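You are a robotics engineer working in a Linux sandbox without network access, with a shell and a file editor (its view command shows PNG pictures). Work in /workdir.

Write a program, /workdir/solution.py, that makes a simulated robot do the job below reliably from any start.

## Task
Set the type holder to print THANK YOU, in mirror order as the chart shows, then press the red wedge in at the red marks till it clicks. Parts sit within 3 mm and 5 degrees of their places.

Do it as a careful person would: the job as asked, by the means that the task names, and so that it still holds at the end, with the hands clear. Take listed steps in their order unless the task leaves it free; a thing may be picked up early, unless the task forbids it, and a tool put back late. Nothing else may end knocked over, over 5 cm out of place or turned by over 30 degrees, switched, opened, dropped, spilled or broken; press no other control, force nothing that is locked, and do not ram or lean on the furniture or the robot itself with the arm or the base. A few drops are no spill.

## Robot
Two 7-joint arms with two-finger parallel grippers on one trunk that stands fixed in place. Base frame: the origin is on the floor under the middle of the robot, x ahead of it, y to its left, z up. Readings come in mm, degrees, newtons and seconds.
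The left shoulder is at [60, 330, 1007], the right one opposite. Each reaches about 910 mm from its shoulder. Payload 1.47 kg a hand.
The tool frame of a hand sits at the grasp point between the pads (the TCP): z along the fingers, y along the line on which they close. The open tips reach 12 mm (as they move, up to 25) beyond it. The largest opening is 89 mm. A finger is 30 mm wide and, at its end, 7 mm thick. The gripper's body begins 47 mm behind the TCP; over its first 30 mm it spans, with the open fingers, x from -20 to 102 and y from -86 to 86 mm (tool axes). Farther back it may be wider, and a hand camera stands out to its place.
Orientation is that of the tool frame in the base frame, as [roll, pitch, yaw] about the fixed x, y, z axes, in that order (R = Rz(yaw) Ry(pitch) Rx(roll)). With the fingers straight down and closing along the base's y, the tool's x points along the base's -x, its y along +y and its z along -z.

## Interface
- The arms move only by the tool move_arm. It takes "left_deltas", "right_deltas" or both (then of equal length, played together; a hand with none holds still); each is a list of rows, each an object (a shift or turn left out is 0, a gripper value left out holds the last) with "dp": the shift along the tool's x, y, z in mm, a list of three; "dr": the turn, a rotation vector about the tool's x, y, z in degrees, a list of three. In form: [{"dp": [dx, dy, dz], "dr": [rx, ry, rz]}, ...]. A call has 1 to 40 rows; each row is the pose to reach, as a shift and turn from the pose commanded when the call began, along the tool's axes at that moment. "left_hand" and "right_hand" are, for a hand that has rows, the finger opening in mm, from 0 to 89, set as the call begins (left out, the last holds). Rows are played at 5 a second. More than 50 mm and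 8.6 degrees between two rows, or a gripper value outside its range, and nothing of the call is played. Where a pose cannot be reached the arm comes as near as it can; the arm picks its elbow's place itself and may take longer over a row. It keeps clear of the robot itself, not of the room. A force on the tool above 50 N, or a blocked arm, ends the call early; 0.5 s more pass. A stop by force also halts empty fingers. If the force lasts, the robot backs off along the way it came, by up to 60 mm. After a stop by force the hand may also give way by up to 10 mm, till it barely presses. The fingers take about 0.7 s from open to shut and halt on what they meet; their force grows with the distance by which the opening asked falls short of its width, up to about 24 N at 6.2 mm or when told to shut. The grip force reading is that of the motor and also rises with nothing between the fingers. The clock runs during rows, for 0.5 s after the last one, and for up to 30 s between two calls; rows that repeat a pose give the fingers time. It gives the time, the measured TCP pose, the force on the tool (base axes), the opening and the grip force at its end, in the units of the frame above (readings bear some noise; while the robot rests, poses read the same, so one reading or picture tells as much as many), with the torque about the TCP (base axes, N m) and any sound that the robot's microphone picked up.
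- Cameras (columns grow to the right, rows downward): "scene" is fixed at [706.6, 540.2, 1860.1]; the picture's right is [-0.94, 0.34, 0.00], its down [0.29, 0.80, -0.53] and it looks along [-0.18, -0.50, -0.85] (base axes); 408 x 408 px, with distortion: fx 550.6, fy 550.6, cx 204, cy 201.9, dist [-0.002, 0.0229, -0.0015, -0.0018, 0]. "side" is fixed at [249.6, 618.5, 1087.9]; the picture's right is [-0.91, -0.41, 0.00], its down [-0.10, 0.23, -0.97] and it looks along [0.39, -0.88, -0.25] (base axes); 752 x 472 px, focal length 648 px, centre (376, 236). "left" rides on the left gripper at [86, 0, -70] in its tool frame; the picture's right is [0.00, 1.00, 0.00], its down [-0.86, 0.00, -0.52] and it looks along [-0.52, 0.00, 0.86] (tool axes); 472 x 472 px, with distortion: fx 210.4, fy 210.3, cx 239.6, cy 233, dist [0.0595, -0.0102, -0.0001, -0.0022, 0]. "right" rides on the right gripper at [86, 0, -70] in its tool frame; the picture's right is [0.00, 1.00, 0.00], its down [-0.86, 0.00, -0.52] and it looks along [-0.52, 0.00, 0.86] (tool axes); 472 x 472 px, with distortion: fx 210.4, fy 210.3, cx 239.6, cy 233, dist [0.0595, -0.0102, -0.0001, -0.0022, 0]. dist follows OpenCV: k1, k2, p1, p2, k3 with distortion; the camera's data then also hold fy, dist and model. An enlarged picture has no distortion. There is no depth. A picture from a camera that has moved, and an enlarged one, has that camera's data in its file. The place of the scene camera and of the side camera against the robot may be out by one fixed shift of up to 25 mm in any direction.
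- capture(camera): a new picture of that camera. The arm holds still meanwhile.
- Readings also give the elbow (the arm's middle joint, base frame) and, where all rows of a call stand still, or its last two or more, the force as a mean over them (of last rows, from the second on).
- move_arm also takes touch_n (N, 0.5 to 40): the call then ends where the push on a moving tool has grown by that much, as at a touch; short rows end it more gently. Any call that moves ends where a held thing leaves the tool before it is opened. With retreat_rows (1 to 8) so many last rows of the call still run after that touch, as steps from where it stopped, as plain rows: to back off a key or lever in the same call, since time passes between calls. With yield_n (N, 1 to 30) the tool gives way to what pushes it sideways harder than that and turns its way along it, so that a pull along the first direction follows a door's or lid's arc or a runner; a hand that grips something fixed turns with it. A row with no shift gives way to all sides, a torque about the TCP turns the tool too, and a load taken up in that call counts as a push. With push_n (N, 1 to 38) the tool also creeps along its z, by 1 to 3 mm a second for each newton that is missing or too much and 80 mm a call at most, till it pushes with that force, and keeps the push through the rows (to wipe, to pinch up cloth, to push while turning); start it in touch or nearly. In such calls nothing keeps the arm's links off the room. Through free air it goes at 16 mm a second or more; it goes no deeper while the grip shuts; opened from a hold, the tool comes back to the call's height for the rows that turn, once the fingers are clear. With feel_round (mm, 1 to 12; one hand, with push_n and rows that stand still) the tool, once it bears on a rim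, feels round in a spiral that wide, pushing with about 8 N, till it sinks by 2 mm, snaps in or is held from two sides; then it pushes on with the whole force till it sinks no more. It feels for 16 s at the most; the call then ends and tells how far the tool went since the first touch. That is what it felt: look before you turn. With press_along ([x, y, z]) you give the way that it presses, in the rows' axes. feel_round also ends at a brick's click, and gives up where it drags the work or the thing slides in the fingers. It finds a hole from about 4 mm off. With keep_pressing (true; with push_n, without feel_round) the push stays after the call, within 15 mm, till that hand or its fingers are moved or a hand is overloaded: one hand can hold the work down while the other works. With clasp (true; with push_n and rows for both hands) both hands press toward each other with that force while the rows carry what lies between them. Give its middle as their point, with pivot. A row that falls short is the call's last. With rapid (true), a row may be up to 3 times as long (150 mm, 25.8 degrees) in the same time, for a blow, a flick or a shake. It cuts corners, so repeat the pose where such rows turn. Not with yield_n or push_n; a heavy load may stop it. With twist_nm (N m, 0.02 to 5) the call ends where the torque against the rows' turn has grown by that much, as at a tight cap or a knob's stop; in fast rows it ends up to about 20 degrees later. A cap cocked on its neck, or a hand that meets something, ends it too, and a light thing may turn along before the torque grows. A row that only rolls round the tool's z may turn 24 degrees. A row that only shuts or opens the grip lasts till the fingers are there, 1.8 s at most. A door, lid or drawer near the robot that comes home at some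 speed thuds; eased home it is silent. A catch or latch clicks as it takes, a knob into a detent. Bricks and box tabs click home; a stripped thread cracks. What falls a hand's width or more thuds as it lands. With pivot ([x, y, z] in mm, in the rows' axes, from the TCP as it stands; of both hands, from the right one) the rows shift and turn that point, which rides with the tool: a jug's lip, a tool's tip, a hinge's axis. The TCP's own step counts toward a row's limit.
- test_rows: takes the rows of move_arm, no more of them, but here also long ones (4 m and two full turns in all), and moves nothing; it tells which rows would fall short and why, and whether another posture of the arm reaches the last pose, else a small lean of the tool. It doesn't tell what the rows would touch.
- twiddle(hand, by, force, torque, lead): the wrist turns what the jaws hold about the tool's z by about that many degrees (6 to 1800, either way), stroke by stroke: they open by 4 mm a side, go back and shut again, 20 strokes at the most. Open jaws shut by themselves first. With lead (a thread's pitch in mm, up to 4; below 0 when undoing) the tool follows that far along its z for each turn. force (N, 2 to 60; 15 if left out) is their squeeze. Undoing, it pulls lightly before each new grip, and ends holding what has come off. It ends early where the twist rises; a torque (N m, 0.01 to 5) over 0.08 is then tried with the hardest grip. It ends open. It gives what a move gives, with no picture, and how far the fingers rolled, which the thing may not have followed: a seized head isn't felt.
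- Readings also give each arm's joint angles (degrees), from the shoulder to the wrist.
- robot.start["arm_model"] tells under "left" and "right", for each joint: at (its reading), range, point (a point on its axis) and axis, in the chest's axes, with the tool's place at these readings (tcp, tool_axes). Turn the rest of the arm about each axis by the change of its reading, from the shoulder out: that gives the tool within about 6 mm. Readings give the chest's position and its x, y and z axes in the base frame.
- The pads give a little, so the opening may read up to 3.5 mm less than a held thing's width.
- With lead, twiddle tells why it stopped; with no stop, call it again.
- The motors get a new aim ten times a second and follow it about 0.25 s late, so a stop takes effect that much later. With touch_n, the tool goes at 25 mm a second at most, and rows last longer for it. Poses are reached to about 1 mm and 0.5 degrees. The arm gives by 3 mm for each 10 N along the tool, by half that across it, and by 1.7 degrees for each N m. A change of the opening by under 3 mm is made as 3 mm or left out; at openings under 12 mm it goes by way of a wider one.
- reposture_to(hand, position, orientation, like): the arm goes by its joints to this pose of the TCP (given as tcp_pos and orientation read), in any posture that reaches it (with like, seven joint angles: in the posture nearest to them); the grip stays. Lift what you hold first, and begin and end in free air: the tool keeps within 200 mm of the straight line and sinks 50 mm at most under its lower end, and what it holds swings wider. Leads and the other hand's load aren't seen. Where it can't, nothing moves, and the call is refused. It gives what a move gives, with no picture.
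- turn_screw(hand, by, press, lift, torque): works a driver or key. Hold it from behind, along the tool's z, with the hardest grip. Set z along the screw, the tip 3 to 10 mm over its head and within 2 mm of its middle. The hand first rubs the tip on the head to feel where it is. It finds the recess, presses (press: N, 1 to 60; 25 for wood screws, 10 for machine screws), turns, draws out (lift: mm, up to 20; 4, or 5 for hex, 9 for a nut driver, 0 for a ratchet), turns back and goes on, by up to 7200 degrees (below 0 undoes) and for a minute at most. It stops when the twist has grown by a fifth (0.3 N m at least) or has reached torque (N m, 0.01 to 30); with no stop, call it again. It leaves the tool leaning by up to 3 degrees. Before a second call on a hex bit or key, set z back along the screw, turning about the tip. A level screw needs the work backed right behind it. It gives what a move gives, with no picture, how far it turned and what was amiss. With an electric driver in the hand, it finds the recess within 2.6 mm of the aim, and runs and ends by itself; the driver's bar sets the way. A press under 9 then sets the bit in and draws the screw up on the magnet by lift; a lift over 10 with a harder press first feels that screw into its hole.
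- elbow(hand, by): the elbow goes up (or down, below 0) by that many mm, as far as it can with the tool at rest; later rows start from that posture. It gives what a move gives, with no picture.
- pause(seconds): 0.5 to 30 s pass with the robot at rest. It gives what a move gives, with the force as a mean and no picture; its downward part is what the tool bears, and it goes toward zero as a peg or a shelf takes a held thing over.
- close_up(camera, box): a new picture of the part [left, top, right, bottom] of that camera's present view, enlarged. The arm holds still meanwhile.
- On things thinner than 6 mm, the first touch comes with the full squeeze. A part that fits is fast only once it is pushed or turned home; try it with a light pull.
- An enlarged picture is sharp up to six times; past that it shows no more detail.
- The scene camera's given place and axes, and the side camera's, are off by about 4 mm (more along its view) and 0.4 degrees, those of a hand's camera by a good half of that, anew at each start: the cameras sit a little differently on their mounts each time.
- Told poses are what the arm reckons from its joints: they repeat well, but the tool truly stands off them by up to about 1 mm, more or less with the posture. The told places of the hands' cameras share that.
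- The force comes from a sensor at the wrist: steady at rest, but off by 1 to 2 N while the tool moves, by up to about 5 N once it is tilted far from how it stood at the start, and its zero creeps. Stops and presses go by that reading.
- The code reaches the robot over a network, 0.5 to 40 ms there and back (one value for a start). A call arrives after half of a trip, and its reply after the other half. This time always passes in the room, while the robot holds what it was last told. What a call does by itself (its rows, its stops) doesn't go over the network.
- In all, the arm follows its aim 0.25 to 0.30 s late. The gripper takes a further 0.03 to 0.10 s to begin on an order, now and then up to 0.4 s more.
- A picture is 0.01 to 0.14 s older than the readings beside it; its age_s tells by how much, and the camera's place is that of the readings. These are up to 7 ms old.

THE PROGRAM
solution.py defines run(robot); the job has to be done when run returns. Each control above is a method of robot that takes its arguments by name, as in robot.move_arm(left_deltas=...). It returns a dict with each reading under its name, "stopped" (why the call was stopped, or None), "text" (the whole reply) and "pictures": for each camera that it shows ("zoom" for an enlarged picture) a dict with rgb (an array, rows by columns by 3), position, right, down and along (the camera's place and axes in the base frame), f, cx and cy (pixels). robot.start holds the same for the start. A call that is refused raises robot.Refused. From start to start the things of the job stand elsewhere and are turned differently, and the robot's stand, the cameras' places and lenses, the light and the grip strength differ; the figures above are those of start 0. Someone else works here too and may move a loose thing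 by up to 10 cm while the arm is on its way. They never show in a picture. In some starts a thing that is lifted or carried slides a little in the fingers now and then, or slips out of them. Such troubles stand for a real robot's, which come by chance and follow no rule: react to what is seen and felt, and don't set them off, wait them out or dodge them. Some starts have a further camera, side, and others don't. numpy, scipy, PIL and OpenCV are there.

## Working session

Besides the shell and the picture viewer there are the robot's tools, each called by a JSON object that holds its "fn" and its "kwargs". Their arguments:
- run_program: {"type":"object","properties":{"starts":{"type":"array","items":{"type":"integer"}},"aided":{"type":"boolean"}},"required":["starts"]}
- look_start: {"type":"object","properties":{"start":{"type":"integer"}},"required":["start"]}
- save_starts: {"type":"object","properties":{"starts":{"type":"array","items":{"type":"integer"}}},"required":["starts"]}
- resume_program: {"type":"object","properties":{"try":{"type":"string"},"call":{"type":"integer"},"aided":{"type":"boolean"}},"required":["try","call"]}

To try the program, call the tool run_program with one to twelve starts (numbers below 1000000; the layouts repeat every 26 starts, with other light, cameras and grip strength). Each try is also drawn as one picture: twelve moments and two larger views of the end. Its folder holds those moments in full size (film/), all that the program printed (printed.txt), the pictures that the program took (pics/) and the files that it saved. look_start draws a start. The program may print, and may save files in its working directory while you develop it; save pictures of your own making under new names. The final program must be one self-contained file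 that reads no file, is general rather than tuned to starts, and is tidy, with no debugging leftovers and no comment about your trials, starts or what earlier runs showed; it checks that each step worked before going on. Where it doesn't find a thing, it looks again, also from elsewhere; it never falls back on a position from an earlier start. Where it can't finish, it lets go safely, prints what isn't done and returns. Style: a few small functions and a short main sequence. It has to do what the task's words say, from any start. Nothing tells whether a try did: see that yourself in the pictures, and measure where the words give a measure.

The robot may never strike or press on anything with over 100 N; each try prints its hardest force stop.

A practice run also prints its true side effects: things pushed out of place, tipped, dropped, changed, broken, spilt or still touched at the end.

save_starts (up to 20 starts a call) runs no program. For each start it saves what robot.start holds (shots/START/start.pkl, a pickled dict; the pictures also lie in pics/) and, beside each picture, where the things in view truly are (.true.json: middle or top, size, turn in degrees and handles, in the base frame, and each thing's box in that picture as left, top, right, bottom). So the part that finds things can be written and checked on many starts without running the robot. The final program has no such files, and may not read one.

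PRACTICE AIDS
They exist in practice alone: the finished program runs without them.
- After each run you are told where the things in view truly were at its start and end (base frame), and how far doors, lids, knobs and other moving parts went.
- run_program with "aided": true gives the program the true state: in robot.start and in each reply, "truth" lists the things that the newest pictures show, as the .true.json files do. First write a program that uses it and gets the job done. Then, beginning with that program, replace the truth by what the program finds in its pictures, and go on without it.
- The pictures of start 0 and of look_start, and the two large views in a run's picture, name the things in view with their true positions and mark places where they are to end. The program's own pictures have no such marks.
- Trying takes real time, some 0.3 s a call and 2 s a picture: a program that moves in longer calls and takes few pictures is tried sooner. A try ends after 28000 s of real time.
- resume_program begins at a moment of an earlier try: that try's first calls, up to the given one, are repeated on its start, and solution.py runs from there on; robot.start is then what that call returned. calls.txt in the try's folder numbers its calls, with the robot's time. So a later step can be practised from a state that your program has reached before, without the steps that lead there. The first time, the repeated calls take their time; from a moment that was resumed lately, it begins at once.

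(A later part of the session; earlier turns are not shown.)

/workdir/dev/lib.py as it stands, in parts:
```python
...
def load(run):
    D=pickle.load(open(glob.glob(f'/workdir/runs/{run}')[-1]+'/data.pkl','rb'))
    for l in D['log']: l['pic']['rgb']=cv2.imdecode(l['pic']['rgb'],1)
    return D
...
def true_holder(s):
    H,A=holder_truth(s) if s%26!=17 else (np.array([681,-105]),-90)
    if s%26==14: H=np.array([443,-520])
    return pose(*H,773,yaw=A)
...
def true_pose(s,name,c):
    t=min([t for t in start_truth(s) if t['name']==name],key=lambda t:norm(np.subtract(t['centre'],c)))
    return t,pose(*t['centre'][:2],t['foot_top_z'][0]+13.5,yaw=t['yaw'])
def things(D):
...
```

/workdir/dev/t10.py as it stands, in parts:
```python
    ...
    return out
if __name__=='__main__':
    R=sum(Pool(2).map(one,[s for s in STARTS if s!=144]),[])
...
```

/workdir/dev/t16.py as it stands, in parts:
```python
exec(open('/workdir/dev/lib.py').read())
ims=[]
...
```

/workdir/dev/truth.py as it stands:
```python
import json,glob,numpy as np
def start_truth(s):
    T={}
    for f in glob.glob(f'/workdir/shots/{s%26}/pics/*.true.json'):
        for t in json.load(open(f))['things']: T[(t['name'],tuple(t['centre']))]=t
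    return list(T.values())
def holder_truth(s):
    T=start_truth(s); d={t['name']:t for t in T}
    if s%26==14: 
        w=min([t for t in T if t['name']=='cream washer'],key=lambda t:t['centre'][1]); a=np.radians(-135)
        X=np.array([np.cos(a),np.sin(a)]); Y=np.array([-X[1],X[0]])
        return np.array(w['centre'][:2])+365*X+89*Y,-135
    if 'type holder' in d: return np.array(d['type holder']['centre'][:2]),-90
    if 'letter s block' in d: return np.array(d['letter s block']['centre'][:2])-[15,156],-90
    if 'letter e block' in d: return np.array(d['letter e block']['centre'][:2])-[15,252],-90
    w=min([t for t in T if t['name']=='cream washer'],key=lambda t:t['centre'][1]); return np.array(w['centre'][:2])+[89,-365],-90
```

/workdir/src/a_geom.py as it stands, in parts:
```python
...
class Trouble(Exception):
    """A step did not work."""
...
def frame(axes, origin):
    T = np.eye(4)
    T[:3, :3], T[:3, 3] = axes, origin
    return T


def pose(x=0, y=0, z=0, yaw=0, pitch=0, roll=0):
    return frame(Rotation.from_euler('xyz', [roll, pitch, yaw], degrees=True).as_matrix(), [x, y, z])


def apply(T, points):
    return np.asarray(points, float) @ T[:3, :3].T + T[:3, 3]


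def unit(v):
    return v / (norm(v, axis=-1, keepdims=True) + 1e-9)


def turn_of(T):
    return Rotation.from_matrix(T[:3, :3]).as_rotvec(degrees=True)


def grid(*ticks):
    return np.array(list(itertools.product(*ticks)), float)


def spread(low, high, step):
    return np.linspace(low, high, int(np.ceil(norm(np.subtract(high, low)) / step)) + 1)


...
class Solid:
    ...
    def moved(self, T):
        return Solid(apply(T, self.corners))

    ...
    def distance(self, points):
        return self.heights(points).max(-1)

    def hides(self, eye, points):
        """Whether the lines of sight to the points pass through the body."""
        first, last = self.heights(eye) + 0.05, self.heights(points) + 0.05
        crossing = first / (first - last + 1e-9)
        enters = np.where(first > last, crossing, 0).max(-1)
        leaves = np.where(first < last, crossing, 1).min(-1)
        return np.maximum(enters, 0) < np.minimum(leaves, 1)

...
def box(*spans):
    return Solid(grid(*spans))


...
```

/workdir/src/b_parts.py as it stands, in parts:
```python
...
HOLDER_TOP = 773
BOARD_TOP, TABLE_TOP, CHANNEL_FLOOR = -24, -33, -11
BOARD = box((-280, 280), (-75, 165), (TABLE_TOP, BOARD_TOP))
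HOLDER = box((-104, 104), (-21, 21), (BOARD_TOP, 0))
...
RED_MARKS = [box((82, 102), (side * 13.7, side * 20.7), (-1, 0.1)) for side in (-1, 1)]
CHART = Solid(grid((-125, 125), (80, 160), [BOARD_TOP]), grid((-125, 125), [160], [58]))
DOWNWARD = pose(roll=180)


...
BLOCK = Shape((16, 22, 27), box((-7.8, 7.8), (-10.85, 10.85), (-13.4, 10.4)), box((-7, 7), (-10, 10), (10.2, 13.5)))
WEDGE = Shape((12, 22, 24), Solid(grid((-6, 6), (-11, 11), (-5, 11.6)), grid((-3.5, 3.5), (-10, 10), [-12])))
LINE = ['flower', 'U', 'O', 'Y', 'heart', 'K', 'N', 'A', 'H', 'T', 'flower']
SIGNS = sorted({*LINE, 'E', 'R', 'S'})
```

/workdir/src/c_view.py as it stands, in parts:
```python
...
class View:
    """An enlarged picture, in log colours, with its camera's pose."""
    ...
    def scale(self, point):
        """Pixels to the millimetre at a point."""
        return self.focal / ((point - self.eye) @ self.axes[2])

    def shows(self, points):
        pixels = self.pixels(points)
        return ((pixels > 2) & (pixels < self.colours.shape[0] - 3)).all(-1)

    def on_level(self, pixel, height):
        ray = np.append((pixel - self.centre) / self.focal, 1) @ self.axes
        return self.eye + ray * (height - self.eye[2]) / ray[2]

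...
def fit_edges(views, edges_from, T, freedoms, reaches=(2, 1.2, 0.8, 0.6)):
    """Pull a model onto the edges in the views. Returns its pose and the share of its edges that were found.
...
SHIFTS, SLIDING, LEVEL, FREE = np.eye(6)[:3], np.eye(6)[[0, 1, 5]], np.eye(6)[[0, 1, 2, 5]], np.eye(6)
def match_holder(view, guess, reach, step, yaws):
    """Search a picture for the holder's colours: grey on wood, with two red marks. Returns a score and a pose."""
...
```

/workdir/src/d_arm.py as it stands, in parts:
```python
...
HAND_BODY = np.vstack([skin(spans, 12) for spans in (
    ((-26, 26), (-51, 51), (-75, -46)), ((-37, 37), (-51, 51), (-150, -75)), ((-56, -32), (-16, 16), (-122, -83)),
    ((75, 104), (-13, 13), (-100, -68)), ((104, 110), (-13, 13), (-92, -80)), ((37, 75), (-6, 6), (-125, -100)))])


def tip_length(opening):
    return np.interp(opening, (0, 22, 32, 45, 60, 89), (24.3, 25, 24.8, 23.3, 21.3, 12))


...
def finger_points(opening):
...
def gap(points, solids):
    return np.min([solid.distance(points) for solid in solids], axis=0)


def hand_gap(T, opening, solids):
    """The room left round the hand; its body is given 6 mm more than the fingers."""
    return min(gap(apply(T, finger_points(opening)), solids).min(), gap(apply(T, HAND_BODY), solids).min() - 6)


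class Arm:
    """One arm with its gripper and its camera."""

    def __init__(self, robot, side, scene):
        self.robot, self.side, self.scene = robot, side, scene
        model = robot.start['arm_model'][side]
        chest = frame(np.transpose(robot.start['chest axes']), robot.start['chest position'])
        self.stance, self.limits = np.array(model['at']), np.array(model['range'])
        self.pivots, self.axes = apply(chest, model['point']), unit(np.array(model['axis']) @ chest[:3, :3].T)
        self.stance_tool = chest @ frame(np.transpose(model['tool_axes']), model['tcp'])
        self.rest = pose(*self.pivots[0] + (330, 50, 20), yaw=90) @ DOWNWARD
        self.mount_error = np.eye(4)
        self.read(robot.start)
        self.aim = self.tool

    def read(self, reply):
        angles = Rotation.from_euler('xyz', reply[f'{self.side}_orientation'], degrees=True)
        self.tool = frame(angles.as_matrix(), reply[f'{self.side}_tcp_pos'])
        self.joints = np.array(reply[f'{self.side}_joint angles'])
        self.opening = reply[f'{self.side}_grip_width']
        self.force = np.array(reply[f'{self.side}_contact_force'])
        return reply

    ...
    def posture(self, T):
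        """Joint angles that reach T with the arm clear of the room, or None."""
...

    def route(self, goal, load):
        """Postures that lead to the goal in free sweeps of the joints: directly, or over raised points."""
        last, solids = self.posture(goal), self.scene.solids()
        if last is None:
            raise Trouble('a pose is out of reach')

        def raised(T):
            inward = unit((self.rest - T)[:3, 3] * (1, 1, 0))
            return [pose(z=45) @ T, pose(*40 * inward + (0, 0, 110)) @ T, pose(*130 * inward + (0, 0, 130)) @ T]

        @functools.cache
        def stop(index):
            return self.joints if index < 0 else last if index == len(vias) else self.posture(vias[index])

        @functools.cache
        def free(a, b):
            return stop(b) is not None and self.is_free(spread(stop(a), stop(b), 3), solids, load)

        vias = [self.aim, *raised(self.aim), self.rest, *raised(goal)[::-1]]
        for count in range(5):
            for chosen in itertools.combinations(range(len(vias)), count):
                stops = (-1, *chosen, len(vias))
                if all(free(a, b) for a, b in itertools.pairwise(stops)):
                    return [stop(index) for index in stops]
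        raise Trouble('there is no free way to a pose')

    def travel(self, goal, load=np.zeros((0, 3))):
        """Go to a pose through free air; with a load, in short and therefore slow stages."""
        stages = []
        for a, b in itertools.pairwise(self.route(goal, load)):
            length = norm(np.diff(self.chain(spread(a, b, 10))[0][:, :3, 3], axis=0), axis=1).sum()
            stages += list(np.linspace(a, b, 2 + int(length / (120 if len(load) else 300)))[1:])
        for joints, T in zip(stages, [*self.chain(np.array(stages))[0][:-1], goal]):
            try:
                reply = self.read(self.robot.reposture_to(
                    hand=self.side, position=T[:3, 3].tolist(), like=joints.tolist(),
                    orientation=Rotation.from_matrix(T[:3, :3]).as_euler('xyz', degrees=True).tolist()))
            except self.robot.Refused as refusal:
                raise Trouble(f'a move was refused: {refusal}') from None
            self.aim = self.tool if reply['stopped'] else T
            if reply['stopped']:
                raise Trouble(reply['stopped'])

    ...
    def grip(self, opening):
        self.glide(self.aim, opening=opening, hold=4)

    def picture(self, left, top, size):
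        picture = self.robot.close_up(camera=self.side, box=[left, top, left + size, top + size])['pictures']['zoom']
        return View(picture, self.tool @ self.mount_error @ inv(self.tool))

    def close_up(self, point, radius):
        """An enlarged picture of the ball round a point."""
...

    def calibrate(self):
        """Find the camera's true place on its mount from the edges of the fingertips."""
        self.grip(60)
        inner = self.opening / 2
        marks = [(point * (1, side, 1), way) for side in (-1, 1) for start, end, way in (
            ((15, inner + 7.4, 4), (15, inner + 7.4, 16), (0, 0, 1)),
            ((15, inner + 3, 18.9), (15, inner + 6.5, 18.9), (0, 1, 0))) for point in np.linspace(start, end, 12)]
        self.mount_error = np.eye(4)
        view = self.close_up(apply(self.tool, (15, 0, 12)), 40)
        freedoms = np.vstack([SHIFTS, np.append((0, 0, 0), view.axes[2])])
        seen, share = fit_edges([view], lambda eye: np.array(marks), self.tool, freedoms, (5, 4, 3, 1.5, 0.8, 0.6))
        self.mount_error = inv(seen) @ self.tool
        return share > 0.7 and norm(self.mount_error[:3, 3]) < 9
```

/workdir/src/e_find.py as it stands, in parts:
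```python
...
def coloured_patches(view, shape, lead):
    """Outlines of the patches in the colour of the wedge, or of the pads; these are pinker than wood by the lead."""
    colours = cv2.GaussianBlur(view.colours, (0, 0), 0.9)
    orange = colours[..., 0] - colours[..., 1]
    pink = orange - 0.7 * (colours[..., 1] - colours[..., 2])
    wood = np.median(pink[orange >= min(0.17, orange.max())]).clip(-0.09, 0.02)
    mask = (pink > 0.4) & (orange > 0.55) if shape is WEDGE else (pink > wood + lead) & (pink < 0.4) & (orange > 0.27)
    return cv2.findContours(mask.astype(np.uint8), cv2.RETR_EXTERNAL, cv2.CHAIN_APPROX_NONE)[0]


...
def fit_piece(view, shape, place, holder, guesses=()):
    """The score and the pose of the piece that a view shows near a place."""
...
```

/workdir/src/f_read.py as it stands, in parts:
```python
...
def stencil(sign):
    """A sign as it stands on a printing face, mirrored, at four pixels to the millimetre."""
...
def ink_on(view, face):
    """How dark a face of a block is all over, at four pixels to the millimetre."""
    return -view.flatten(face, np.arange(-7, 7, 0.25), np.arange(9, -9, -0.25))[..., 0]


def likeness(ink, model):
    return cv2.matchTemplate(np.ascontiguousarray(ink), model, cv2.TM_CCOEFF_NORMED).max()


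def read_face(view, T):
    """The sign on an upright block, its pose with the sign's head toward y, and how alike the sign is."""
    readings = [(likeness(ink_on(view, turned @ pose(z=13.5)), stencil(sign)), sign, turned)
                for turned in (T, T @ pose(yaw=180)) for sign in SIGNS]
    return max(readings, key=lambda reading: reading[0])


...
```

View /workdir/v/a.png

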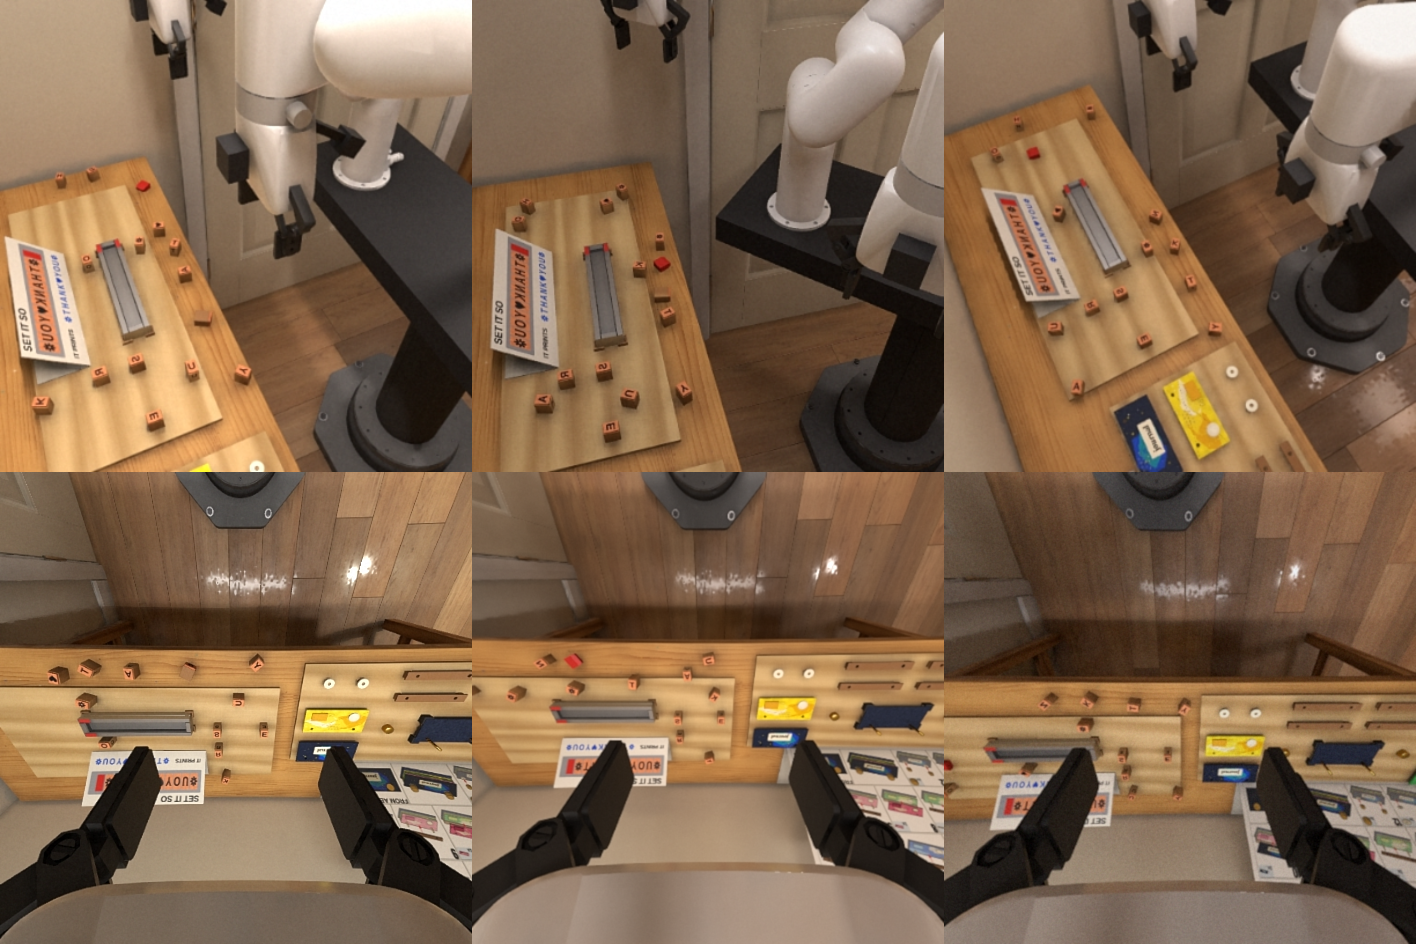

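```bash
cd /workdir; python3 - <<'E'
import re
s=open('src/b_parts.py').read()
s=s.replace('''DOWNWARD = pose(roll=180)
''','''TABLE = box((-900, 366), (-146, 259), (-100, TABLE_TOP))
NEIGHBOUR = [box((-900, -323), (-125, 215), (TABLE_TOP, -15)), box((-900, -338), (-110, 200), (TABLE_TOP, -8)),
             box((-900, -425), (100, 259), (TABLE_TOP, 260))]
WALLS = [box((375, 900), (-900, 900), (-800, 900)), box((-900, 900), (268, 900), (-800, 900))]
DOWNWARD = pose(roll=180)
''')
open('src/b_parts.py','w').write(s)
s=open('src/e_find.py').read()
s=s.replace('''    mask = (pink > 0.4) & (orange > 0.55) if shape is WEDGE else (pink > wood + lead) & (pink < 0.4) & (orange > 0.27)
    return cv2.findContours(mask.astype(np.uint8), cv2.RETR_EXTERNAL, cv2.CHAIN_APPROX_NONE)[0]
''','''    mask = np.uint8((pink > 0.4) & (orange > 0.55))
    if shape is BLOCK:
        mask = np.uint8((pink > wood + lead) & (orange > 0.27) & (cv2.dilate(mask, np.ones((11, 11))) == 0))
    return cv2.findContours(mask, cv2.RETR_EXTERNAL, cv2.CHAIN_APPROX_NONE)[0]
''')
s=re.sub(r'def squared\(T\):.*?\n\n\n','',s,flags=re.S)
open('src/e_find.py','w').write(s)
s=open('src/f_read.py').read()
s=s[:s.index('def read_face')]+'''def read_block(view, T):
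    """The sign on an upright block, or None, and the block's pose with the head of the sign toward y.

    Letters that look the same upside down are told by the label on their front side.
    """
    turns = T, T @ pose(yaw=180)
    score, sign, turn = max((likeness(ink_on(view, turns[turn] @ pose(z=13.5)), stencil(sign)), sign, turn)
                            for turn in (0, 1) for sign in SIGNS)
    if score < 0.74:
        return None, T
    if sign not in ('H', 'N', 'O'):
        return sign, turns[turn]
    slant = unit(apply(inv(T), view.eye))[1]
    turn = int(slant > 0)
    ink = ink_on(view, turns[turn] @ pose(0, -10.85, 2.5, roll=90) @ np.diag([-0.8, 0.8, 1, 1]))
    labelled, blank = likeness(ink, stencil(sign)) > 0.65, ink[10:-10, 6:-6].std() < 0.09
    return (sign, turns[turn ^ int(blank)]) if abs(slant) > 0.25 and labelled != blank else (None, T)
'''
open('src/f_read.py','w').write(s)
E
cat > src/g_bench.py <<'E'


# ---------------------------------------------------------------- the bench

class Piece:
    """A loose piece as last seen; a block has no sign until it has been read."""

    def __init__(self, shape, T):
        self.shape, self.pose, self.sign = shape, T, 'wedge' if shape is WEDGE else None

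    @property
    def place(self):
        return self.pose[:3, 3]

    @property
    def upright(self):
        return self.pose[2, 2] > 0.98

    def solid(self):
        return self.shape.hull.moved(self.pose)


def apart(A, B):
    """The distance and the angle between two poses."""
    return norm(A[:3, 3] - B[:3, 3]), norm(turn_of(inv(A) @ B))


def agree(A, B, distance, angle):
    return all(np.less(apart(A, B), (distance, angle)))


class Bench:
    """The two arms, and what they have seen of the holder and the pieces."""

    def __init__(self, robot):
        self.robot, self.pieces, self.surveys = robot, [], 0
        self.arms = [Arm(robot, side, self) for side in ('right', 'left')]

    def furnish(self, holder, doubt=0):
        """Place the holder and all that stands round it; the walls are taken nearer by the doubt."""
        self.holder = holder
        self.fixtures = [solid.moved(holder) for solid in (BOARD, HOLDER, CHART, TABLE, *NEIGHBOUR)]
        self.fixtures += [wall.moved(holder @ pose(-doubt, -doubt)) for wall in WALLS]

    def solids(self, without=None):
        return self.fixtures + [piece.solid() for piece in self.pieces if piece is not without]

    def make_way(self, arm=None):
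        """Park the arms, all but one."""
        for other in self.arms:
            if other is not arm and not agree(other.aim, other.rest, 10, 10):
                other.travel(other.rest)

    def look_at(self, point, distance, sights=(), spins=(0, 180, 90, 135, 45, 270)):
        """Bring a camera to bear on a point: along one of the sights (bearing, lean), or as steeply as it can."""
        solids = self.solids()
        for sight, arm in itertools.product((*sights, 0, 20, 35), self.arms):
            outward = point - arm.pivots[0]
            bearing, lean = sight if np.ndim(sight) else (np.degrees(np.arctan2(outward[1], outward[0])), sight)
            for spin in spins:
                slanted = pose(*point, yaw=bearing, pitch=-lean) @ pose(yaw=yaw_of(self.holder) + spin - bearing)
                T = slanted @ pose(-70, 0, distance - 70) @ DOWNWARD
                if hand_gap(T, 60, solids) > 15 and arm.posture(T) is not None:
                    self.make_way(arm)
                    if arm.has_route(T):
                        arm.travel(T)
                        arm.grip(60)
                        if arm.calibrate():
                            return arm
        raise Trouble('no camera can be brought to bear on a place')

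    def refit_holder(self, views):
        """Adjust the holder's place to the edges of its top, where nothing hides them."""
        def top_edges(eye):
            edges = HOLDER_TOP_EDGES
            near = [piece.solid().moved(inv(self.holder)) for piece in self.pieces]
            return edges[~np.any([solid.hides(eye, edges[:, 0]) for solid in (CHART, *near)], axis=0)]

        self.furnish(fit_edges(views, top_edges, self.holder, SLIDING, (3, 2, 1.2, 0.8, 0.6))[0])

    def study(self, view, shape, place):
        """Enter the piece that a view shows near a place, in the stead of what was thought to be there."""
        guesses = [piece.pose for piece in self.pieces if piece.shape is shape and norm(piece.place - place) < 20]
        score, T = fit_piece(view, shape, place, self.holder, guesses)
        if score < 0.5:
            return None
        piece = Piece(shape, T)
        for old in [old for old in self.pieces if norm(old.place - T[:3, 3]) < 10]:
            self.pieces.remove(old)
            for turned in (T, T @ pose(yaw=180)):
                if old.shape is shape and agree(old.pose, turned, 5, 10):
                    piece, old.pose = old, turned
        if piece.sign is None and piece.upright:
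            piece.sign, piece.pose = read_block(view, piece.pose)
        self.pieces.append(piece)
        return piece

    def scan(self, arm, view):
        """Study each coloured patch on the table that is not yet accounted for."""
        blinds = [solid.moved(self.holder) for solid in (CHART, *NEIGHBOUR, *RED_MARKS)]
        for shape in (BLOCK, WEDGE):
            for patch in coloured_patches(view, shape, 0.14):
                place, foot = (view.on_level(patch.mean((0, 1)), self.holder[2, 3] + z) for z in (-8, TABLE_TOP))
                known = [piece.solid() for piece in self.pieces if piece.sign or not piece.upright]
                if (cv2.contourArea(patch) > 12 * view.scale(place) ** 2 and norm((place - view.eye)[:2]) < 280
                        and TABLE.distance(apply(inv(self.holder), foot)) < 12
                        and not any(solid.hides(view.eye, foot) for solid in blinds + known)):
                    self.study(arm.close_up(place, 30), shape, place)

    def survey(self):
        """Look the whole table over, each time from other places."""
        shift, spin = ((0, 0), (90, 90), (180, 45), (-90, 270))[self.surveys % 4]
        self.surveys += 1
        for x, y in ((240, 90), (240, -80), (0, -50), (-220, -80), (-220, 100)):
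            point = apply(self.holder, (x + 40 * np.sin(np.radians(shift)), y, BOARD_TOP))
            arm = self.look_at(point, 290, spins=(90 + spin + np.array([0, 45, -45, 90, -90, 180])))
            for left in (0, 222):
                self.scan(arm, arm.picture(left, 0, 250))

    def inspect(self, piece):
        """Look closely at a piece's top and front. Returns what is found in its place."""
        bearings = sorted(yaw_of(piece.pose) + np.array([-90, 90]), key=lambda bearing: -np.cos(np.radians(bearing)))
        arm = self.look_at(piece.place, 170, [(bearing, 25) for bearing in bearings])
        return self.study(arm.close_up(piece.place, 30), piece.shape, piece.place)
E
cat > src/h_plan.py <<'E'


# ---------------------------------------------------------------- planning grasps

HOVER = pose(z=60)
LIFT = pose(z=40)
FINGER_REACH = 25
ROOM = 1.7
SPARE_OPENING = 9


@functools.cache
def bites(shape, axis, angle):
    """The grasps across one axis of a piece from one angle, the firmest first, as tool poses in its frame."""
    attitude = frame(np.roll(np.eye(3), axis - 1, axis=0), 0) @ pose(pitch=angle)
    face = grid(*(spread(-size / 2, size / 2, 1)[1:-1] if index != axis else [0] for index, size in enumerate(shape.size)))
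    found = []
    for offset, depth in itertools.product((0, -5, 5, -9.5, 9.5, -11.5, 11.5), range(5, -8, -1)):
        grasp = attitude @ pose(offset, 0, depth - FINGER_REACH)
        x, _, z = apply(inv(grasp), face).T
        found.append((np.sum((abs(x) < 15) & (z < FINGER_REACH)) - abs(offset), grasp))
    return [grasp for area, grasp in sorted(found, key=lambda pair: -pair[0]) if area > 45]


def grasp_width(shape, grasp):
    return round(shape.size @ abs(grasp[:3, 1]))


def fits(grasp, shape, T, solids):
    """Whether the hand has room to take or to leave a piece at the pose T."""
    width = grasp_width(shape, grasp)
    return all(hand_gap(T @ grasp, opening, solids) > ROOM for opening in (width + SPARE_OPENING, width))


def plan_move(bench, piece, targets):
    """The first of the targets to which an arm can bring the piece in one grasp: the arm, the grasp and the target."""
    solids = bench.solids(without=piece)

    @functools.cache
    def near(x, y, z):
        return [solid for solid in solids if solid.distance(np.array([x, y, z])) < 170]

    def reaches(arm, T):
        return all(arm.posture(up @ T) is not None for up in (np.eye(4), HOVER))

    takes = []
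    for axis, angle, flip in itertools.product(range(3), GRASP_ANGLES, (0, 180)):
        grasps = [grasp @ pose(yaw=flip) for grasp in bites(piece.shape, axis, angle)]
        tool = piece.pose @ grasps[0]
        if tool[2, 2] < -0.5 and abs(tool[2, 1]) < 0.35:
            takes += [(arm, grasps) for arm in bench.arms if reaches(arm, tool)]
    for target in targets:
        def awkwardness(take):
            arm, grasps = take
            return (bench.arms.index(arm) + 0.5 * abs(grasps[0][2, 1])
                    + sum((1 + (T @ grasps[0])[2, 2]) ** 2 for T in (piece.pose, target)))

        for arm, grasps in sorted(takes, key=awkwardness):
            tool = target @ grasps[0]
            if tool[2, 2] < -0.5 and abs(tool[2, 1]) < 0.01 and reaches(arm, tool):
                for grasp in grasps:
                    if all(fits(grasp, piece.shape, T, near(*T[:3, 3])) for T in (target, piece.pose)):
                        return arm, grasp, target
    return None
E
python3 - <<'E'
s=open('/workdir/src/h_plan.py').read()
s=s.replace("SPARE_OPENING = 9\n","SPARE_OPENING = 9\nGRASP_ANGLES = [quarter + angle for quarter in range(0, 360, 90) for angle in (0, 20, 35, 55, 70)]\n")
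open('/workdir/src/h_plan.py','w').write(s)
s=open('/workdir/src/a_geom.py').read()
s=s.replace('''def grid(*ticks)''','''def yaw_of(T):
    return np.degrees(np.arctan2(T[1, 0], T[0, 0]))


def grid(*ticks)''')
open('/workdir/src/a_geom.py','w').write(s)
E
cat dev/t2.py; python3 -c "
import pickle;d=pickle.load(open('/workdir/shots/0/start.pkl','rb'));print(d.keys());print(d['arm_model']['right'])"
```

```text
import sys,time; sys.path.insert(0,'dev')
from truth import *
import pickle
exec(''.join(open(f'src/{f}.py').read() for f in ('a_geom','b_parts','c_view','d_arm'))+open('dev/x_collect.py').read())
np.set_printoptions(precision=0,suppress=True,linewidth=160)
class Rb: pass
for s in range(26):
    S=pickle.load(open(f'shots/{s}/start.pkl','rb')); r=Rb(); r.start=S
    H,A=holder_truth(s) if s!=17 else (np.array([681,-105]),-90)
    sc=Scene(); sc.furnish(pose(*H,773,yaw=A),340,240); out=[]
    for h in ('right','left'):
        a=Arm(r,h,sc); t=time.time()
        try: rt=a.route(a.rest,np.zeros((0,3))); out+=[h,a.limb_gap(a.joints[None]),len(rt),rt[-1],round(time.time()-t,2)]
        except Trouble as e: out+=[h,a.limb_gap(a.joints[None]),e]
    print(s,H,*out)
dict_keys(['stopped', 'text', 'time', 'left_tcp_pos', 'left_orientation', 'left_contact_force', 'left_moment', 'left_grip_width', 'left_grip_force', 'left_joint angles', 'left_elbow', 'right_tcp_pos', 'right_orientation', 'right_contact_force', 'right_moment', 'right_grip_width', 'right_grip_force', 'right_joint angles', 'right_elbow', 'chest position', 'chest axes', 'pictures', 'arm_model'])
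{'at': [42.29, -18.03, -18.52, 126.67, -5.97, 70.6, -153.41], 'range': [[-175.0, 175.0], [-116.0, 118.0], [-175.0, 175.0], [-3.0, 181.0], [-175.0, 175.0], [-95.0, 178.0], [-175.0, 175.0]], 'point': [[60.0, -330.0, 0.0], [60.0, -330.0, 0.0], [-7.1, -391.0, 278.6], [39.1, -371.5, 294.0], [354.5, -222.6, 252.8], [354.5, -222.6, 252.8], [422.4, -188.5, 155.8]], 'axis': [[0.0, 0.0, 1.0], [-0.6728, 0.7398, 0.0], [-0.229, -0.2083, 0.9509], [-0.4145, 0.9047, 0.0983], [0.8432, 0.4225, -0.3325], [-0.4479, 0.8941, 0.0002], [-0.0004, 0.0, -1.0]], 'slides': [False, False, False, False, False, False, False], 'tcp': [422.3, -188.5, 6.0], 'tool_axes': [[-1.0, -0.0002, 0.0004], [-0.0002, 1.0, 0.0], [-0.0004, 0.0, -1.0]]}
```

```bash
cd /workdir; python3 - <<'E'
s=open('src/f_read.py').read()
s=s[:s.index('def read_block')]+'''def read_block(view, T):
    """The sign on an upright block or None, its pose with the sign's head toward y, and whether that is certain.

    Letters that look the same upside down are told by the label on their front side.
    """
    turns = T, T @ pose(yaw=180)
    score, sign, turn = max((likeness(ink_on(view, turns[turn] @ pose(z=13.5)), stencil(sign)), sign, turn)
                            for turn in (0, 1) for sign in SIGNS)
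    if score < 0.74:
        return None, T, False
    if sign not in ('H', 'N', 'O'):
        return sign, turns[turn], True
    slant = unit(apply(inv(T), view.eye))[1]
    turn = int(slant > 0)
    ink = ink_on(view, turns[turn] @ pose(0, -10.85, 2.5, roll=90) @ np.diag([-0.8, 0.8, 1, 1]))
    labelled, blank = likeness(ink, stencil(sign)) > 0.65, ink[10:-10, 6:-6].std() < 0.09
    return (sign, turns[turn ^ int(blank)], True) if abs(slant) > 0.25 and labelled != blank else (sign, T, False)
'''
open('src/f_read.py','w').write(s)

s=open('src/g_bench.py').read()
s=s.replace('''    """A loose piece as last seen; a block has no sign until it has been read."""

    def __init__(self, shape, T):
        self.shape, self.pose, self.sign = shape, T, 'wedge' if shape is WEDGE else None
''','''    """A loose piece as last seen. It is known once its sign and its front side have been made out."""

    def __init__(self, shape, T):
        self.shape, self.pose = shape, T
        self.sign, self.known = ('wedge', True) if shape is WEDGE else (None, False)
''')
s=s.replace('''        if piece.sign is None and piece.upright:
            piece.sign, piece.pose = read_block(view, piece.pose)
''','''        if piece.upright and not piece.known:
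            sign, piece.pose, piece.known = read_block(view, piece.pose)
            piece.sign = sign or piece.sign
''')
s=s.replace("if piece.sign or not piece.upright]","if piece.known or not piece.upright]")
s=s.replace("self.robot, self.pieces, self.surveys = robot, [], 0","self.robot, self.pieces, self.line, self.surveys = robot, [], [], 0")
s=s.replace('''    def refit_holder(self, views):
        """Adjust the holder's place to the edges of its top, where nothing hides them."""
        def top_edges(eye):
            edges = HOLDER_TOP_EDGES
            near = [piece.solid().moved(inv(self.holder)) for piece in self.pieces]
            return edges[~np.any([solid.hides(eye, edges[:, 0]) for solid in (CHART, *near)], axis=0)]

        self.furnish(fit_edges(views, top_edges, self.holder, SLIDING, (3, 2, 1.2, 0.8, 0.6))[0])
''','''    def refit_holder(self, view, blinds=()):
        """Adjust the holder's place to the edges of its top, where nothing hides them."""
        points = apply(self.holder, HOLDER_RIM[:, 0])
        blinds = [*blinds, *(piece.solid() for piece in self.pieces), CHART.moved(self.holder)]
        edges = HOLDER_RIM[view.shows(points) & ~np.any([solid.hides(view.eye, points) for solid in blinds], axis=0)]
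        T, share = fit_edges([view], lambda eye: edges, self.holder, SLIDING, (3, 2, 1.2, 0.8, 0.6))
        if len(edges) < 20 or share < 0.5:
            raise Trouble('the holder is not where it was')
        self.furnish(T)

    def find_holder(self):
        """Find the holder from afar and then from above, and feel how high it is."""
        picture = self.robot.close_up(camera='scene', box=[0, 0, 408, 408])['pictures']['zoom']
        self.furnish(match_holder(View(picture), pose(600, -200, HOLDER_TOP), 500, 4, range(0, 360, 5))[1], doubt=25)
        self.make_way()
        arm = self.look_at(self.holder[:3, 3], 290)
        view = arm.close_up(self.holder[:3, 3], 170)
        score, T = match_holder(view, self.holder, 44, 2, range(-5, 6))
        if score < 0.5:
            raise Trouble('the holder is not to be seen')
        self.furnish(T)
        self.refit_holder(arm.close_up(self.holder[:3, 3], 115))
''')
s=s.replace('''        """Look closely at a piece's top and front. Returns what is found in its place."""
        bearings = sorted(yaw_of(piece.pose) + np.array([-90, 90]), key=lambda bearing: -np.cos(np.radians(bearing)))
        arm = self.look_at(piece.place, 170, [(bearing, 25) for bearing in bearings])
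        return self.study(arm.close_up(piece.place, 30), piece.shape, piece.place)
''','''        """Look closely at a piece's top and front."""
        bearings = sorted(yaw_of(piece.pose) + np.array([-90, 90]), key=lambda bearing: -np.cos(np.radians(bearing)))
        self.confirm(self.look_at(piece.place, 170, [(bearing, 25) for bearing in bearings]), piece)

    def confirm(self, arm, piece):
        """Make sure that a piece is where it was thought to be, and see what else is round it."""
        found = self.study(arm.close_up(piece.place, 30), piece.shape, piece.place) is piece
        if not found and piece in self.pieces:
            self.pieces.remove(piece)
        self.scan(arm, arm.close_up(piece.place, 90))
        if not found:
            raise Trouble('a piece is not where it was')
''')
s=s.replace('''                    if arm.has_route(T):
                        arm.travel(T)
''','''                    if arm.route(T):
                        arm.travel(T)
''')
open('src/g_bench.py','w').write(s)

s=open('src/b_parts.py').read()
s=s.replace('''CHART = ''','''HOLDER_RIM = np.vstack([solid.edges[solid.edges[:, 0, 2] > -0.01] for solid in (HOLDER, *RED_MARKS)])
CHART = ''',1)
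s+='''SLOTS = [pose(-86 + 16 * index, 0, CHANNEL_FLOOR + 13.5) for index in range(len(LINE))]
WEDGE_SLOT = pose(88, 0, CHANNEL_FLOOR + 12)
'''
open('src/b_parts.py','w').write(s)

s=open('src/d_arm.py').read()
s=s.replace('''    def route(self, goal, load):
        """Postures that lead to the goal in free sweeps of the joints: directly, or over raised points."""
        last, solids = self.posture(goal), self.scene.solids()
        if last is None:
            raise Trouble('a pose is out of reach')
''','''    def route(self, goal, load=NO_LOAD):
        """Postures that lead to the goal in free sweeps of the joints, directly or over raised points; or none."""
        last, solids = self.posture(goal), self.scene.solids()
''')
s=s.replace("        raise Trouble('there is no free way to a pose')\n","        return []\n")
s=s.replace('''load=np.zeros((0, 3))):''','''load=NO_LOAD):''')
s=s.replace('''        for joints, T in zip(stages,''','''        if not stages:
            raise Trouble('there is no free way to a pose')
        for joints, T in zip(stages,''')
s=s.replace('''def tip_length''','''NO_LOAD = np.zeros((0, 3))


def tip_length''',1).replace('''(-125, -100)))])


NO_LOAD''','''(-125, -100)))])
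NO_LOAD''')
s=s.replace("self.mount_error = np.eye(4)\n        self.read(robot.start)","self.mount_error, self.calibrated = np.eye(4), False\n        self.read(robot.start)")
s=s[:s.index('    def calibrate')]+'''    def calibrate(self):
        """Find the camera's true place on its mount from the edges of the open fingertips, unless that is done."""
        if not self.calibrated:
            inner = self.opening / 2
            marks = np.array([(point * (1, side, 1), way) for side in (-1, 1) for start, end, way in (
                ((15, inner + 7.4, 4), (15, inner + 7.4, 16), (0, 0, 1)),
                ((15, inner + 3, 18.9), (15, inner + 6.5, 18.9), (0, 1, 0))) for point in np.linspace(start, end, 12)])
            view = self.close_up(apply(self.tool, (15, 0, 12)), 48)
            freedoms = np.vstack([SHIFTS, np.append((0, 0, 0), view.axes[2])])
            seen, share = max((fit_edges([view], lambda eye: marks, self.tool @ pose(y=y), freedoms, (5, 4, 3, 1.5, 0.8, 0.6))
                               for y in (0, -3, 3)), key=lambda fit: fit[1])
            if share > 0.7 and norm((seen - self.tool)[:3, 3]) < 9:
                self.mount_error, self.calibrated = inv(seen) @ self.tool, True
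        return self.calibrated
'''
s=s.replace("self.scene","self.bench").replace("side, scene","side, bench")
open('src/d_arm.py','w').write(s)
E
cat > src/h_plan.py <<'E'


# ---------------------------------------------------------------- planning grasps

HOVER, LIFT = pose(z=60), pose(z=40)
FINGER_REACH, FINGER_ROOM, SPARE_OPENING = 25, 1.7, 9
GRASP_ANGLES = [quarter + angle for quarter in range(0, 360, 90) for angle in (0, 20, 35, 55, 70)]
STANDING = [pose(yaw=yaw) for yaw in range(0, 360, 30)]
LYING = [turn @ pose(pitch=pitch, roll=roll) for turn in STANDING for pitch, roll in ((90, 0), (-90, 0), (0, 90), (0, -90))]


@functools.cache
def bites(shape, axis, angle):
    """The grasps across one axis of a piece from one angle, as tool poses in its frame, the firmest first."""
    attitude = frame(np.roll(np.eye(3), axis - 1, axis=0), 0) @ pose(pitch=angle)
    face = grid(*(np.arange(size) + 0.5 - size / 2 if index != axis else [0] for index, size in enumerate(shape.size)))
    found = []
    for offset, depth in itertools.product((0, -5, 5, -9.5, 9.5, -11.5, 11.5), range(5, -8, -1)):
        grasp = attitude @ pose(offset, 0, depth - FINGER_REACH)
        x, _, z = apply(inv(grasp), face).T
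        found.append((np.sum((abs(x) < 15) & (z < FINGER_REACH)) - abs(offset), grasp))
    return [grasp for area, grasp in sorted(found, key=lambda pair: -pair[0]) if area > 55]


def grasp_width(shape, grasp):
    return round(shape.size @ abs(grasp[:3, 1]))


def finger_room(shape, grasp, T, solids):
    """The room that the hand has when it takes or leaves a piece at the pose T."""
    width = grasp_width(shape, grasp)
    return min(hand_gap(T @ grasp, opening, solids) for opening in (width + SPARE_OPENING, width))


def near(solids, T):
    return [solid for solid in solids if solid.distance(T[:3, 3]) < 170]


def can_reach(arm, tool, slope):
    """Whether an arm can come down to a pose whose line of closing slopes by no more than that."""
    return (tool[2, 2] < -0.5 and abs(tool[2, 1]) < slope
            and all(arm.posture(up @ tool) is not None for up in (np.eye(4), HOVER)))


def ways_to_take(bench, shape, T, solids):
    """Each arm and angle from which a piece can be taken, with the grasps that have room."""
    solids, ways = near(solids, T), []
    for axis, angle, flip in itertools.product(range(3), GRASP_ANGLES, (0, 180)):
        grasps = [grasp @ pose(yaw=flip) for grasp in bites(shape, axis, angle)]
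        arms = [arm for arm in bench.arms if can_reach(arm, T @ grasps[0], 0.35)]
        if arms:
            grasps = [grasp for grasp in grasps if finger_room(shape, grasp, T, solids) > FINGER_ROOM]
            ways += [(arm, grasps) for arm in arms if grasps]
    return ways


def moves(bench, shape, T, ways, targets, solids):
    """Each target to which a piece can be brought in one of these ways, with the arm and the grasp for it."""
    for target in targets:
        def awkwardness(way):
            leans = sum((1 + (end @ way[1][0])[2, 2]) ** 2 for end in (T, target))
            return bench.arms.index(way[0]) + leans + 0.02 * abs(way[1][0][2, 1])

        around = near(solids, target)
        fitting = ((arm, grasp, target) for arm, grasps in sorted(ways, key=awkwardness)
                   if can_reach(arm, target @ grasps[0], 0.1)
                   for grasp in grasps if finger_room(shape, grasp, target, around) > FINGER_ROOM)
        yield from itertools.islice(fitting, 1)


def resting_poses(bench, piece, turns):
    """Poses of a piece on free parts of the board, the roomy and near ones first."""
    spots = apply(bench.holder, grid(range(-250, 251, 10), range(-50, 121, 10), [BOARD_TOP]))
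    room = gap(spots + (0, 0, 20), [solid for solid in bench.solids(without=piece)
                                    if solid.corners[:, 2].max() > spots[0, 2] + 1])
    merit = np.minimum(room, 50) - 0.05 * norm(spots - piece.place, axis=1) - 0.08 * norm(spots - bench.arms[0].pivots[0], axis=1)
    chosen = []
    for spot in spots[np.argsort(-merit)][np.sort(-merit).size - np.sum(room > 0):] if False else spots[room > 22][np.argsort(-merit[room > 22])]:
        if all(norm(spot - other) > 45 for other in chosen):
            chosen.append(spot)
    turns = [frame(bench.holder[:3, :3], 0) @ turn for turn in turns]
    return [pose(*spot - (0, 0, apply(turn, piece.shape.hull.corners)[:, 2].min())) @ turn
            for spot in chosen[:14] for turn in turns]


def plan_move(bench, piece, slot):
    """A move that sets a piece into its slot, or else one that brings it a step nearer to that."""
    solids = bench.solids(without=piece)
    steps = [[slot], resting_poses(bench, piece, STANDING), resting_poses(bench, piece, LYING)]

    def options(T, step):
        return moves(bench, piece.shape, T, ways_to_take(bench, piece.shape, T, solids), steps[step], solids)

    for step in range(0 if piece.known else 1, 3):
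        for arm, grasp, target in options(piece.pose, step):
            if step == 0 or any(options(target, step - 1)):
                return arm, grasp, target
    raise Trouble('there is no way to move a piece')
E
python3 - <<'E'
s=open('/workdir/src/h_plan.py').read()
s=s.replace("spots[np.argsort(-merit)][np.sort(-merit).size - np.sum(room > 0):] if False else ","")
open('/workdir/src/h_plan.py','w').write(s)
E
cat > dev/t17.py <<'E'
exec(open('/workdir/dev/lib.py').read())
from multiprocessing import Pool
class Rb: pass
def fake(s,rng):
    r=Rb(); r.start=pickle.load(open(f'/workdir/shots/{s}/start.pkl','rb')); b=Bench(r); H=true_holder(s); b.furnish(H); seen=set()
    for t in start_truth(s):
        n=t['name']
        if 'block' not in n and 'wedge' not in n: continue
        n=n.replace('letter ','').replace(' block','').replace('red ',''); n=n.upper() if len(n)==1 else n
        if n in 'SRE': continue
        lo,hi=t['foot_top_z']; h=hi-lo
        if n=='wedge': R=pose(yaw=rng.uniform(0,360))@pose(pitch=90); z=lo+6
        elif t['tilt']==0: R=pose(yaw=t['yaw']); z=lo+13.5
        elif h<18: R=pose(yaw=rng.uniform(0,360))@pose(pitch=90); z=lo+7.8
        elif h<24: R=pose(yaw=rng.uniform(0,360))@pose(roll=90); z=lo+10.85
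        else: R=pose(yaw=rng.uniform(0,360))@pose(pitch=90); z=lo+7.8
        p=Piece(WEDGE if n=='wedge' else BLOCK,pose(*t['centre'][:2],z)@R); p.sign=n; p.known=True; b.pieces.append(p)
    for n,x,y in (('S',-156,15),('R',-156,70),('E',-252,15)):
        p=Piece(BLOCK,H@pose(x,y,BOARD_TOP+13.5)); p.sign=n; b.pieces.append(p)
    return b
def one(s):
    b=fake(s,np.random.default_rng(s+SEED)); out=[]; t0=time.time()
    for sign,slot in [*zip(LINE,SLOTS),('wedge',WEDGE_SLOT)]:
        slot=b.holder@slot; P=[p for p in b.pieces if p.sign==sign and p not in b.line]
        if not P: out.append(sign+'?'); continue
        p=min(P,key=lambda p:norm(p.place-slot[:3,3])); txt=''
        for k in range(5):
            try: a,g,T=plan_move(b,p,slot)
            except Trouble: txt+=' FAIL'; T=slot; p.pose=T; break
            ln=lambda T:int(round(np.degrees(np.arccos(np.clip(-(T@g)[2,2],-1,1)))))
            if T is not slot or ln(p.pose) or ln(T): txt+=f" {a.side[0]}{grasp_width(p.shape,g)}:{ln(p.pose)}/{ln(T)}"+('' if T is slot else f"@{apply(inv(b.holder),T[:3,3])[:2].round().astype(int).tolist()}{'' if T[2,2]>.9 else '_'}".replace(' ',''))
            p.pose=T
            if T is slot: break
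        b.line.append(p)
        if txt: out.append(sign[:2]+txt)
    return f'{s} t{time.time()-t0:.0f} '+' | '.join(out)
SEED=int(sys.argv[1])
if __name__=='__main__':
    for r in Pool(2).imap(one,[int(a) for a in sys.argv[2:]] or range(26)): print(r,flush=True)
E
export OMP_NUM_THREADS=1 OPENBLAS_NUM_THREADS=1; timeout 550 python3 dev/t17.py 0 0 1 6 17
```

```text
(no output)
```

```bash
cd /workdir; export OMP_NUM_THREADS=1 OPENBLAS_NUM_THREADS=1; cat > dev/t18.py <<'E'
import sys; sys.argv=['x','0']; __name__='x'
exec(open('/workdir/dev/t17.py').read())
b=fake(0,np.random.default_rng(0)); a=b.arms[0]
p=b.pieces[0]; t=time.time(); S=b.solids(without=p); print('solids',time.time()-t)
t=time.time(); print(a.posture(b.holder@pose(0,0,30)@DOWNWARD),time.time()-t)
t=time.time(); print(a.posture(b.holder@pose(0,300,30)@DOWNWARD),time.time()-t)
t=time.time(); w=ways_to_take(b,p.shape,p.pose,S); print(len(w),time.time()-t)
t=time.time(); w=ways_to_take(b,p.shape,p.pose,S); print(len(w),time.time()-t)
t=time.time(); print(finger_room(p.shape,w[0][1][0],p.pose,near(S,p.pose)),time.time()-t,len(finger_points(22)),len(HAND_BODY))
t=time.time(); r=resting_poses(b,p,STANDING); print(len(r),time.time()-t)
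t=time.time(); print(list(moves(b,p.shape,p.pose,w,[b.holder@SLOTS[0]],S)),time.time()-t)
for s in (0,1,6,14,5):
  b=fake(s,np.random.default_rng(0)); a=b.arms[0]
  for yaw in (0,180): print(s,yaw,[None if (q:=a.posture(b.holder@pose(x,0,z,yaw=yaw)@DOWNWARD)) is None else q[[3,6]].round().tolist() for x in (-86,0,100) for z in (27,87)])
E
timeout 200 python3 dev/t18.py
```

```text
solids 0.0015931129455566406
[ 21.5   38.24   0.    90.72   0.    51.04 111.49] 0.003414154052734375
None 0.008620023727416992
28 4.599073171615601
28 4.251302719116211
3.2256806091054173 0.0018138885498046875 1008 694
168 0.011585235595703125
[(<x.Arm object at 0x7f36a4ded160>, array([[ 0.,  1.,  0.,  0.],
       [ 1.,  0., -0.,  0.],
       [-0.,  0., -1., 25.],
       [ 0.,  0.,  0.,  1.]]), array([[  0. ,   1. ,   0. , 631. ],
       [ -1. ,   0. ,   0. , -19. ],
       [  0. ,   0. ,   1. , 775.5],
       [  0. ,   0. ,   0. ,   1. ]]))] 0.040605783462524414
0 0 [[78.0, 119.0], [75.0, 119.0], [91.0, 111.0], [88.0, 111.0], [100.0, 102.0], [97.0, 102.0]]
0 180 [[78.0, -61.0], [75.0, -61.0], [91.0, -69.0], [88.0, -69.0], [100.0, -78.0], [97.0, -78.0]]
1 0 [[68.0, 113.0], [65.0, 113.0], [80.0, 106.0], [77.0, 106.0], [87.0, 97.0], [84.0, 97.0]]
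1 180 [[68.0, -67.0], [65.0, -67.0], [80.0, -74.0], [77.0, -74.0], [87.0, -83.0], [84.0, -83.0]]
6 0 [[57.0, 117.0], [53.0, 117.0], [74.0, 110.0], [71.0, 110.0], [84.0, 101.0], [82.0, 101.0]]
6 180 [[57.0, -63.0], [53.0, -63.0], [74.0, -70.0], [71.0, -70.0], [84.0, -79.0], [82.0, -79.0]]
14 0 [[130.0, 119.0], [128.0, 119.0], [137.0, 109.0], [135.0, 109.0], [142.0, 95.0], [139.0, 95.0]]
14 180 [[130.0, -61.0], [128.0, -61.0], [137.0, -71.0], [135.0, -71.0], [142.0, -85.0], [139.0, -85.0]]
5 0 [[92.0, 110.0], [90.0, 110.0], [100.0, 102.0], [97.0, 102.0], [103.0, 93.0], [101.0, 93.0]]
5 180 [[92.0, -70.0], [90.0, -70.0], [100.0, -78.0], [97.0, -78.0], [103.0, -87.0], [101.0, -87.0]]
```

```bash
cd /workdir; export OMP_NUM_THREADS=1 OPENBLAS_NUM_THREADS=1; python3 - <<'E'
s=open('src/h_plan.py').read()
a=s.index('def ways_to_take'); b=s.index('def resting_poses')
s=s[:a]+'''def all_ways(bench, shape):
    """Each arm with each angle at which it may hold a piece, and the grasps from that angle."""
    return [(arm, [grasp @ pose(yaw=flip) for grasp in bites(shape, axis, angle)])
            for axis, angle, flip, arm in itertools.product(range(3), GRASP_ANGLES, (0, 180), bench.arms)]


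def moves(bench, shape, ways, T, targets, solids):
    """Each target to which a piece can be brought from the pose T, with the arm and the grasp for it."""
    @functools.cache
    def takes(index):
        (arm, grasps), around = ways[index], near(solids, T)
        return can_reach(arm, T @ grasps[0], 0.35) and [
            grasp for grasp in grasps if finger_room(shape, grasp, T, around) > FINGER_ROOM]

    def awkwardness(index, target):
        arm, grasps = ways[index]
        leans = sum((1 + (end @ grasps[0])[2, 2]) ** 2 for end in (T, target))
        return bench.arms.index(arm) + leans + 0.02 * abs(grasps[0][2, 1])

    for target in targets:
        around = near(solids, target)
        fitting = ((ways[index][0], grasp, target)
                   for index in sorted(range(len(ways)), key=lambda index: awkwardness(index, target))
                   if points_down(target @ ways[index][1][0], 0.1) and takes(index)
                   and can_reach(ways[index][0], target @ ways[index][1][0], 0.1)
                   for grasp in takes(index) if finger_room(shape, grasp, target, around) > FINGER_ROOM)
        yield from itertools.islice(fitting, 1)


'''+s[b:]
s=s.replace('''def can_reach(arm, tool, slope):
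    """Whether an arm can come down to a pose whose line of closing slopes by no more than that."""
    return (tool[2, 2] < -0.5 and abs(tool[2, 1]) < slope
            and all(arm.posture(up @ tool) is not None for up in (np.eye(4), HOVER)))
''','''def points_down(tool, slope):
    """Whether the fingers point downward, and close along a line that slopes by no more than that."""
    return tool[2, 2] < -0.5 and abs(tool[2, 1]) < slope


def can_reach(arm, tool, slope):
    return points_down(tool, slope) and all(arm.posture(up @ tool) is not None for up in (np.eye(4), HOVER))
''')
s=s.replace('''    solids = bench.solids(without=piece)
    steps''','''    solids, ways = bench.solids(without=piece), all_ways(bench, piece.shape)
    steps''')
s=s.replace("moves(bench, piece.shape, T, ways_to_take(bench, piece.shape, T, solids), steps[step], solids)","moves(bench, piece.shape, ways, T, steps[step], solids)")
open('src/h_plan.py','w').write(s)
E
sed -i 's/            p.pose=T$/            p.pose=T\n            if V: print(sign,txt,round(time.time()-t0,1),flush=True)/; s/^SEED=.*/SEED=int(sys.argv[1]); V=len(sys.argv)==3/' dev/t17.py; timeout 100 python3 dev/t17.py 0 0
```

```text
flower  0.7
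U  1.6
O  2.6
Y  3.4
heart  r22:35/35 4.5
K  r22:35/35 7.3
N  r22:35/55@[170,-50] 9.1
N  r22:35/55@[170,-50] 9.8
A  r16:35/35@[-160,-50] 15.9
A  r16:35/35@[-160,-50] 16.9
H  r22:35/55@[250,-50] 18.7
H  r22:35/55@[250,-50] 19.5
T  l16:55/35@[-160,-50] 23.5
T  l16:55/35@[-160,-50] 24.5
flower  25.5
```

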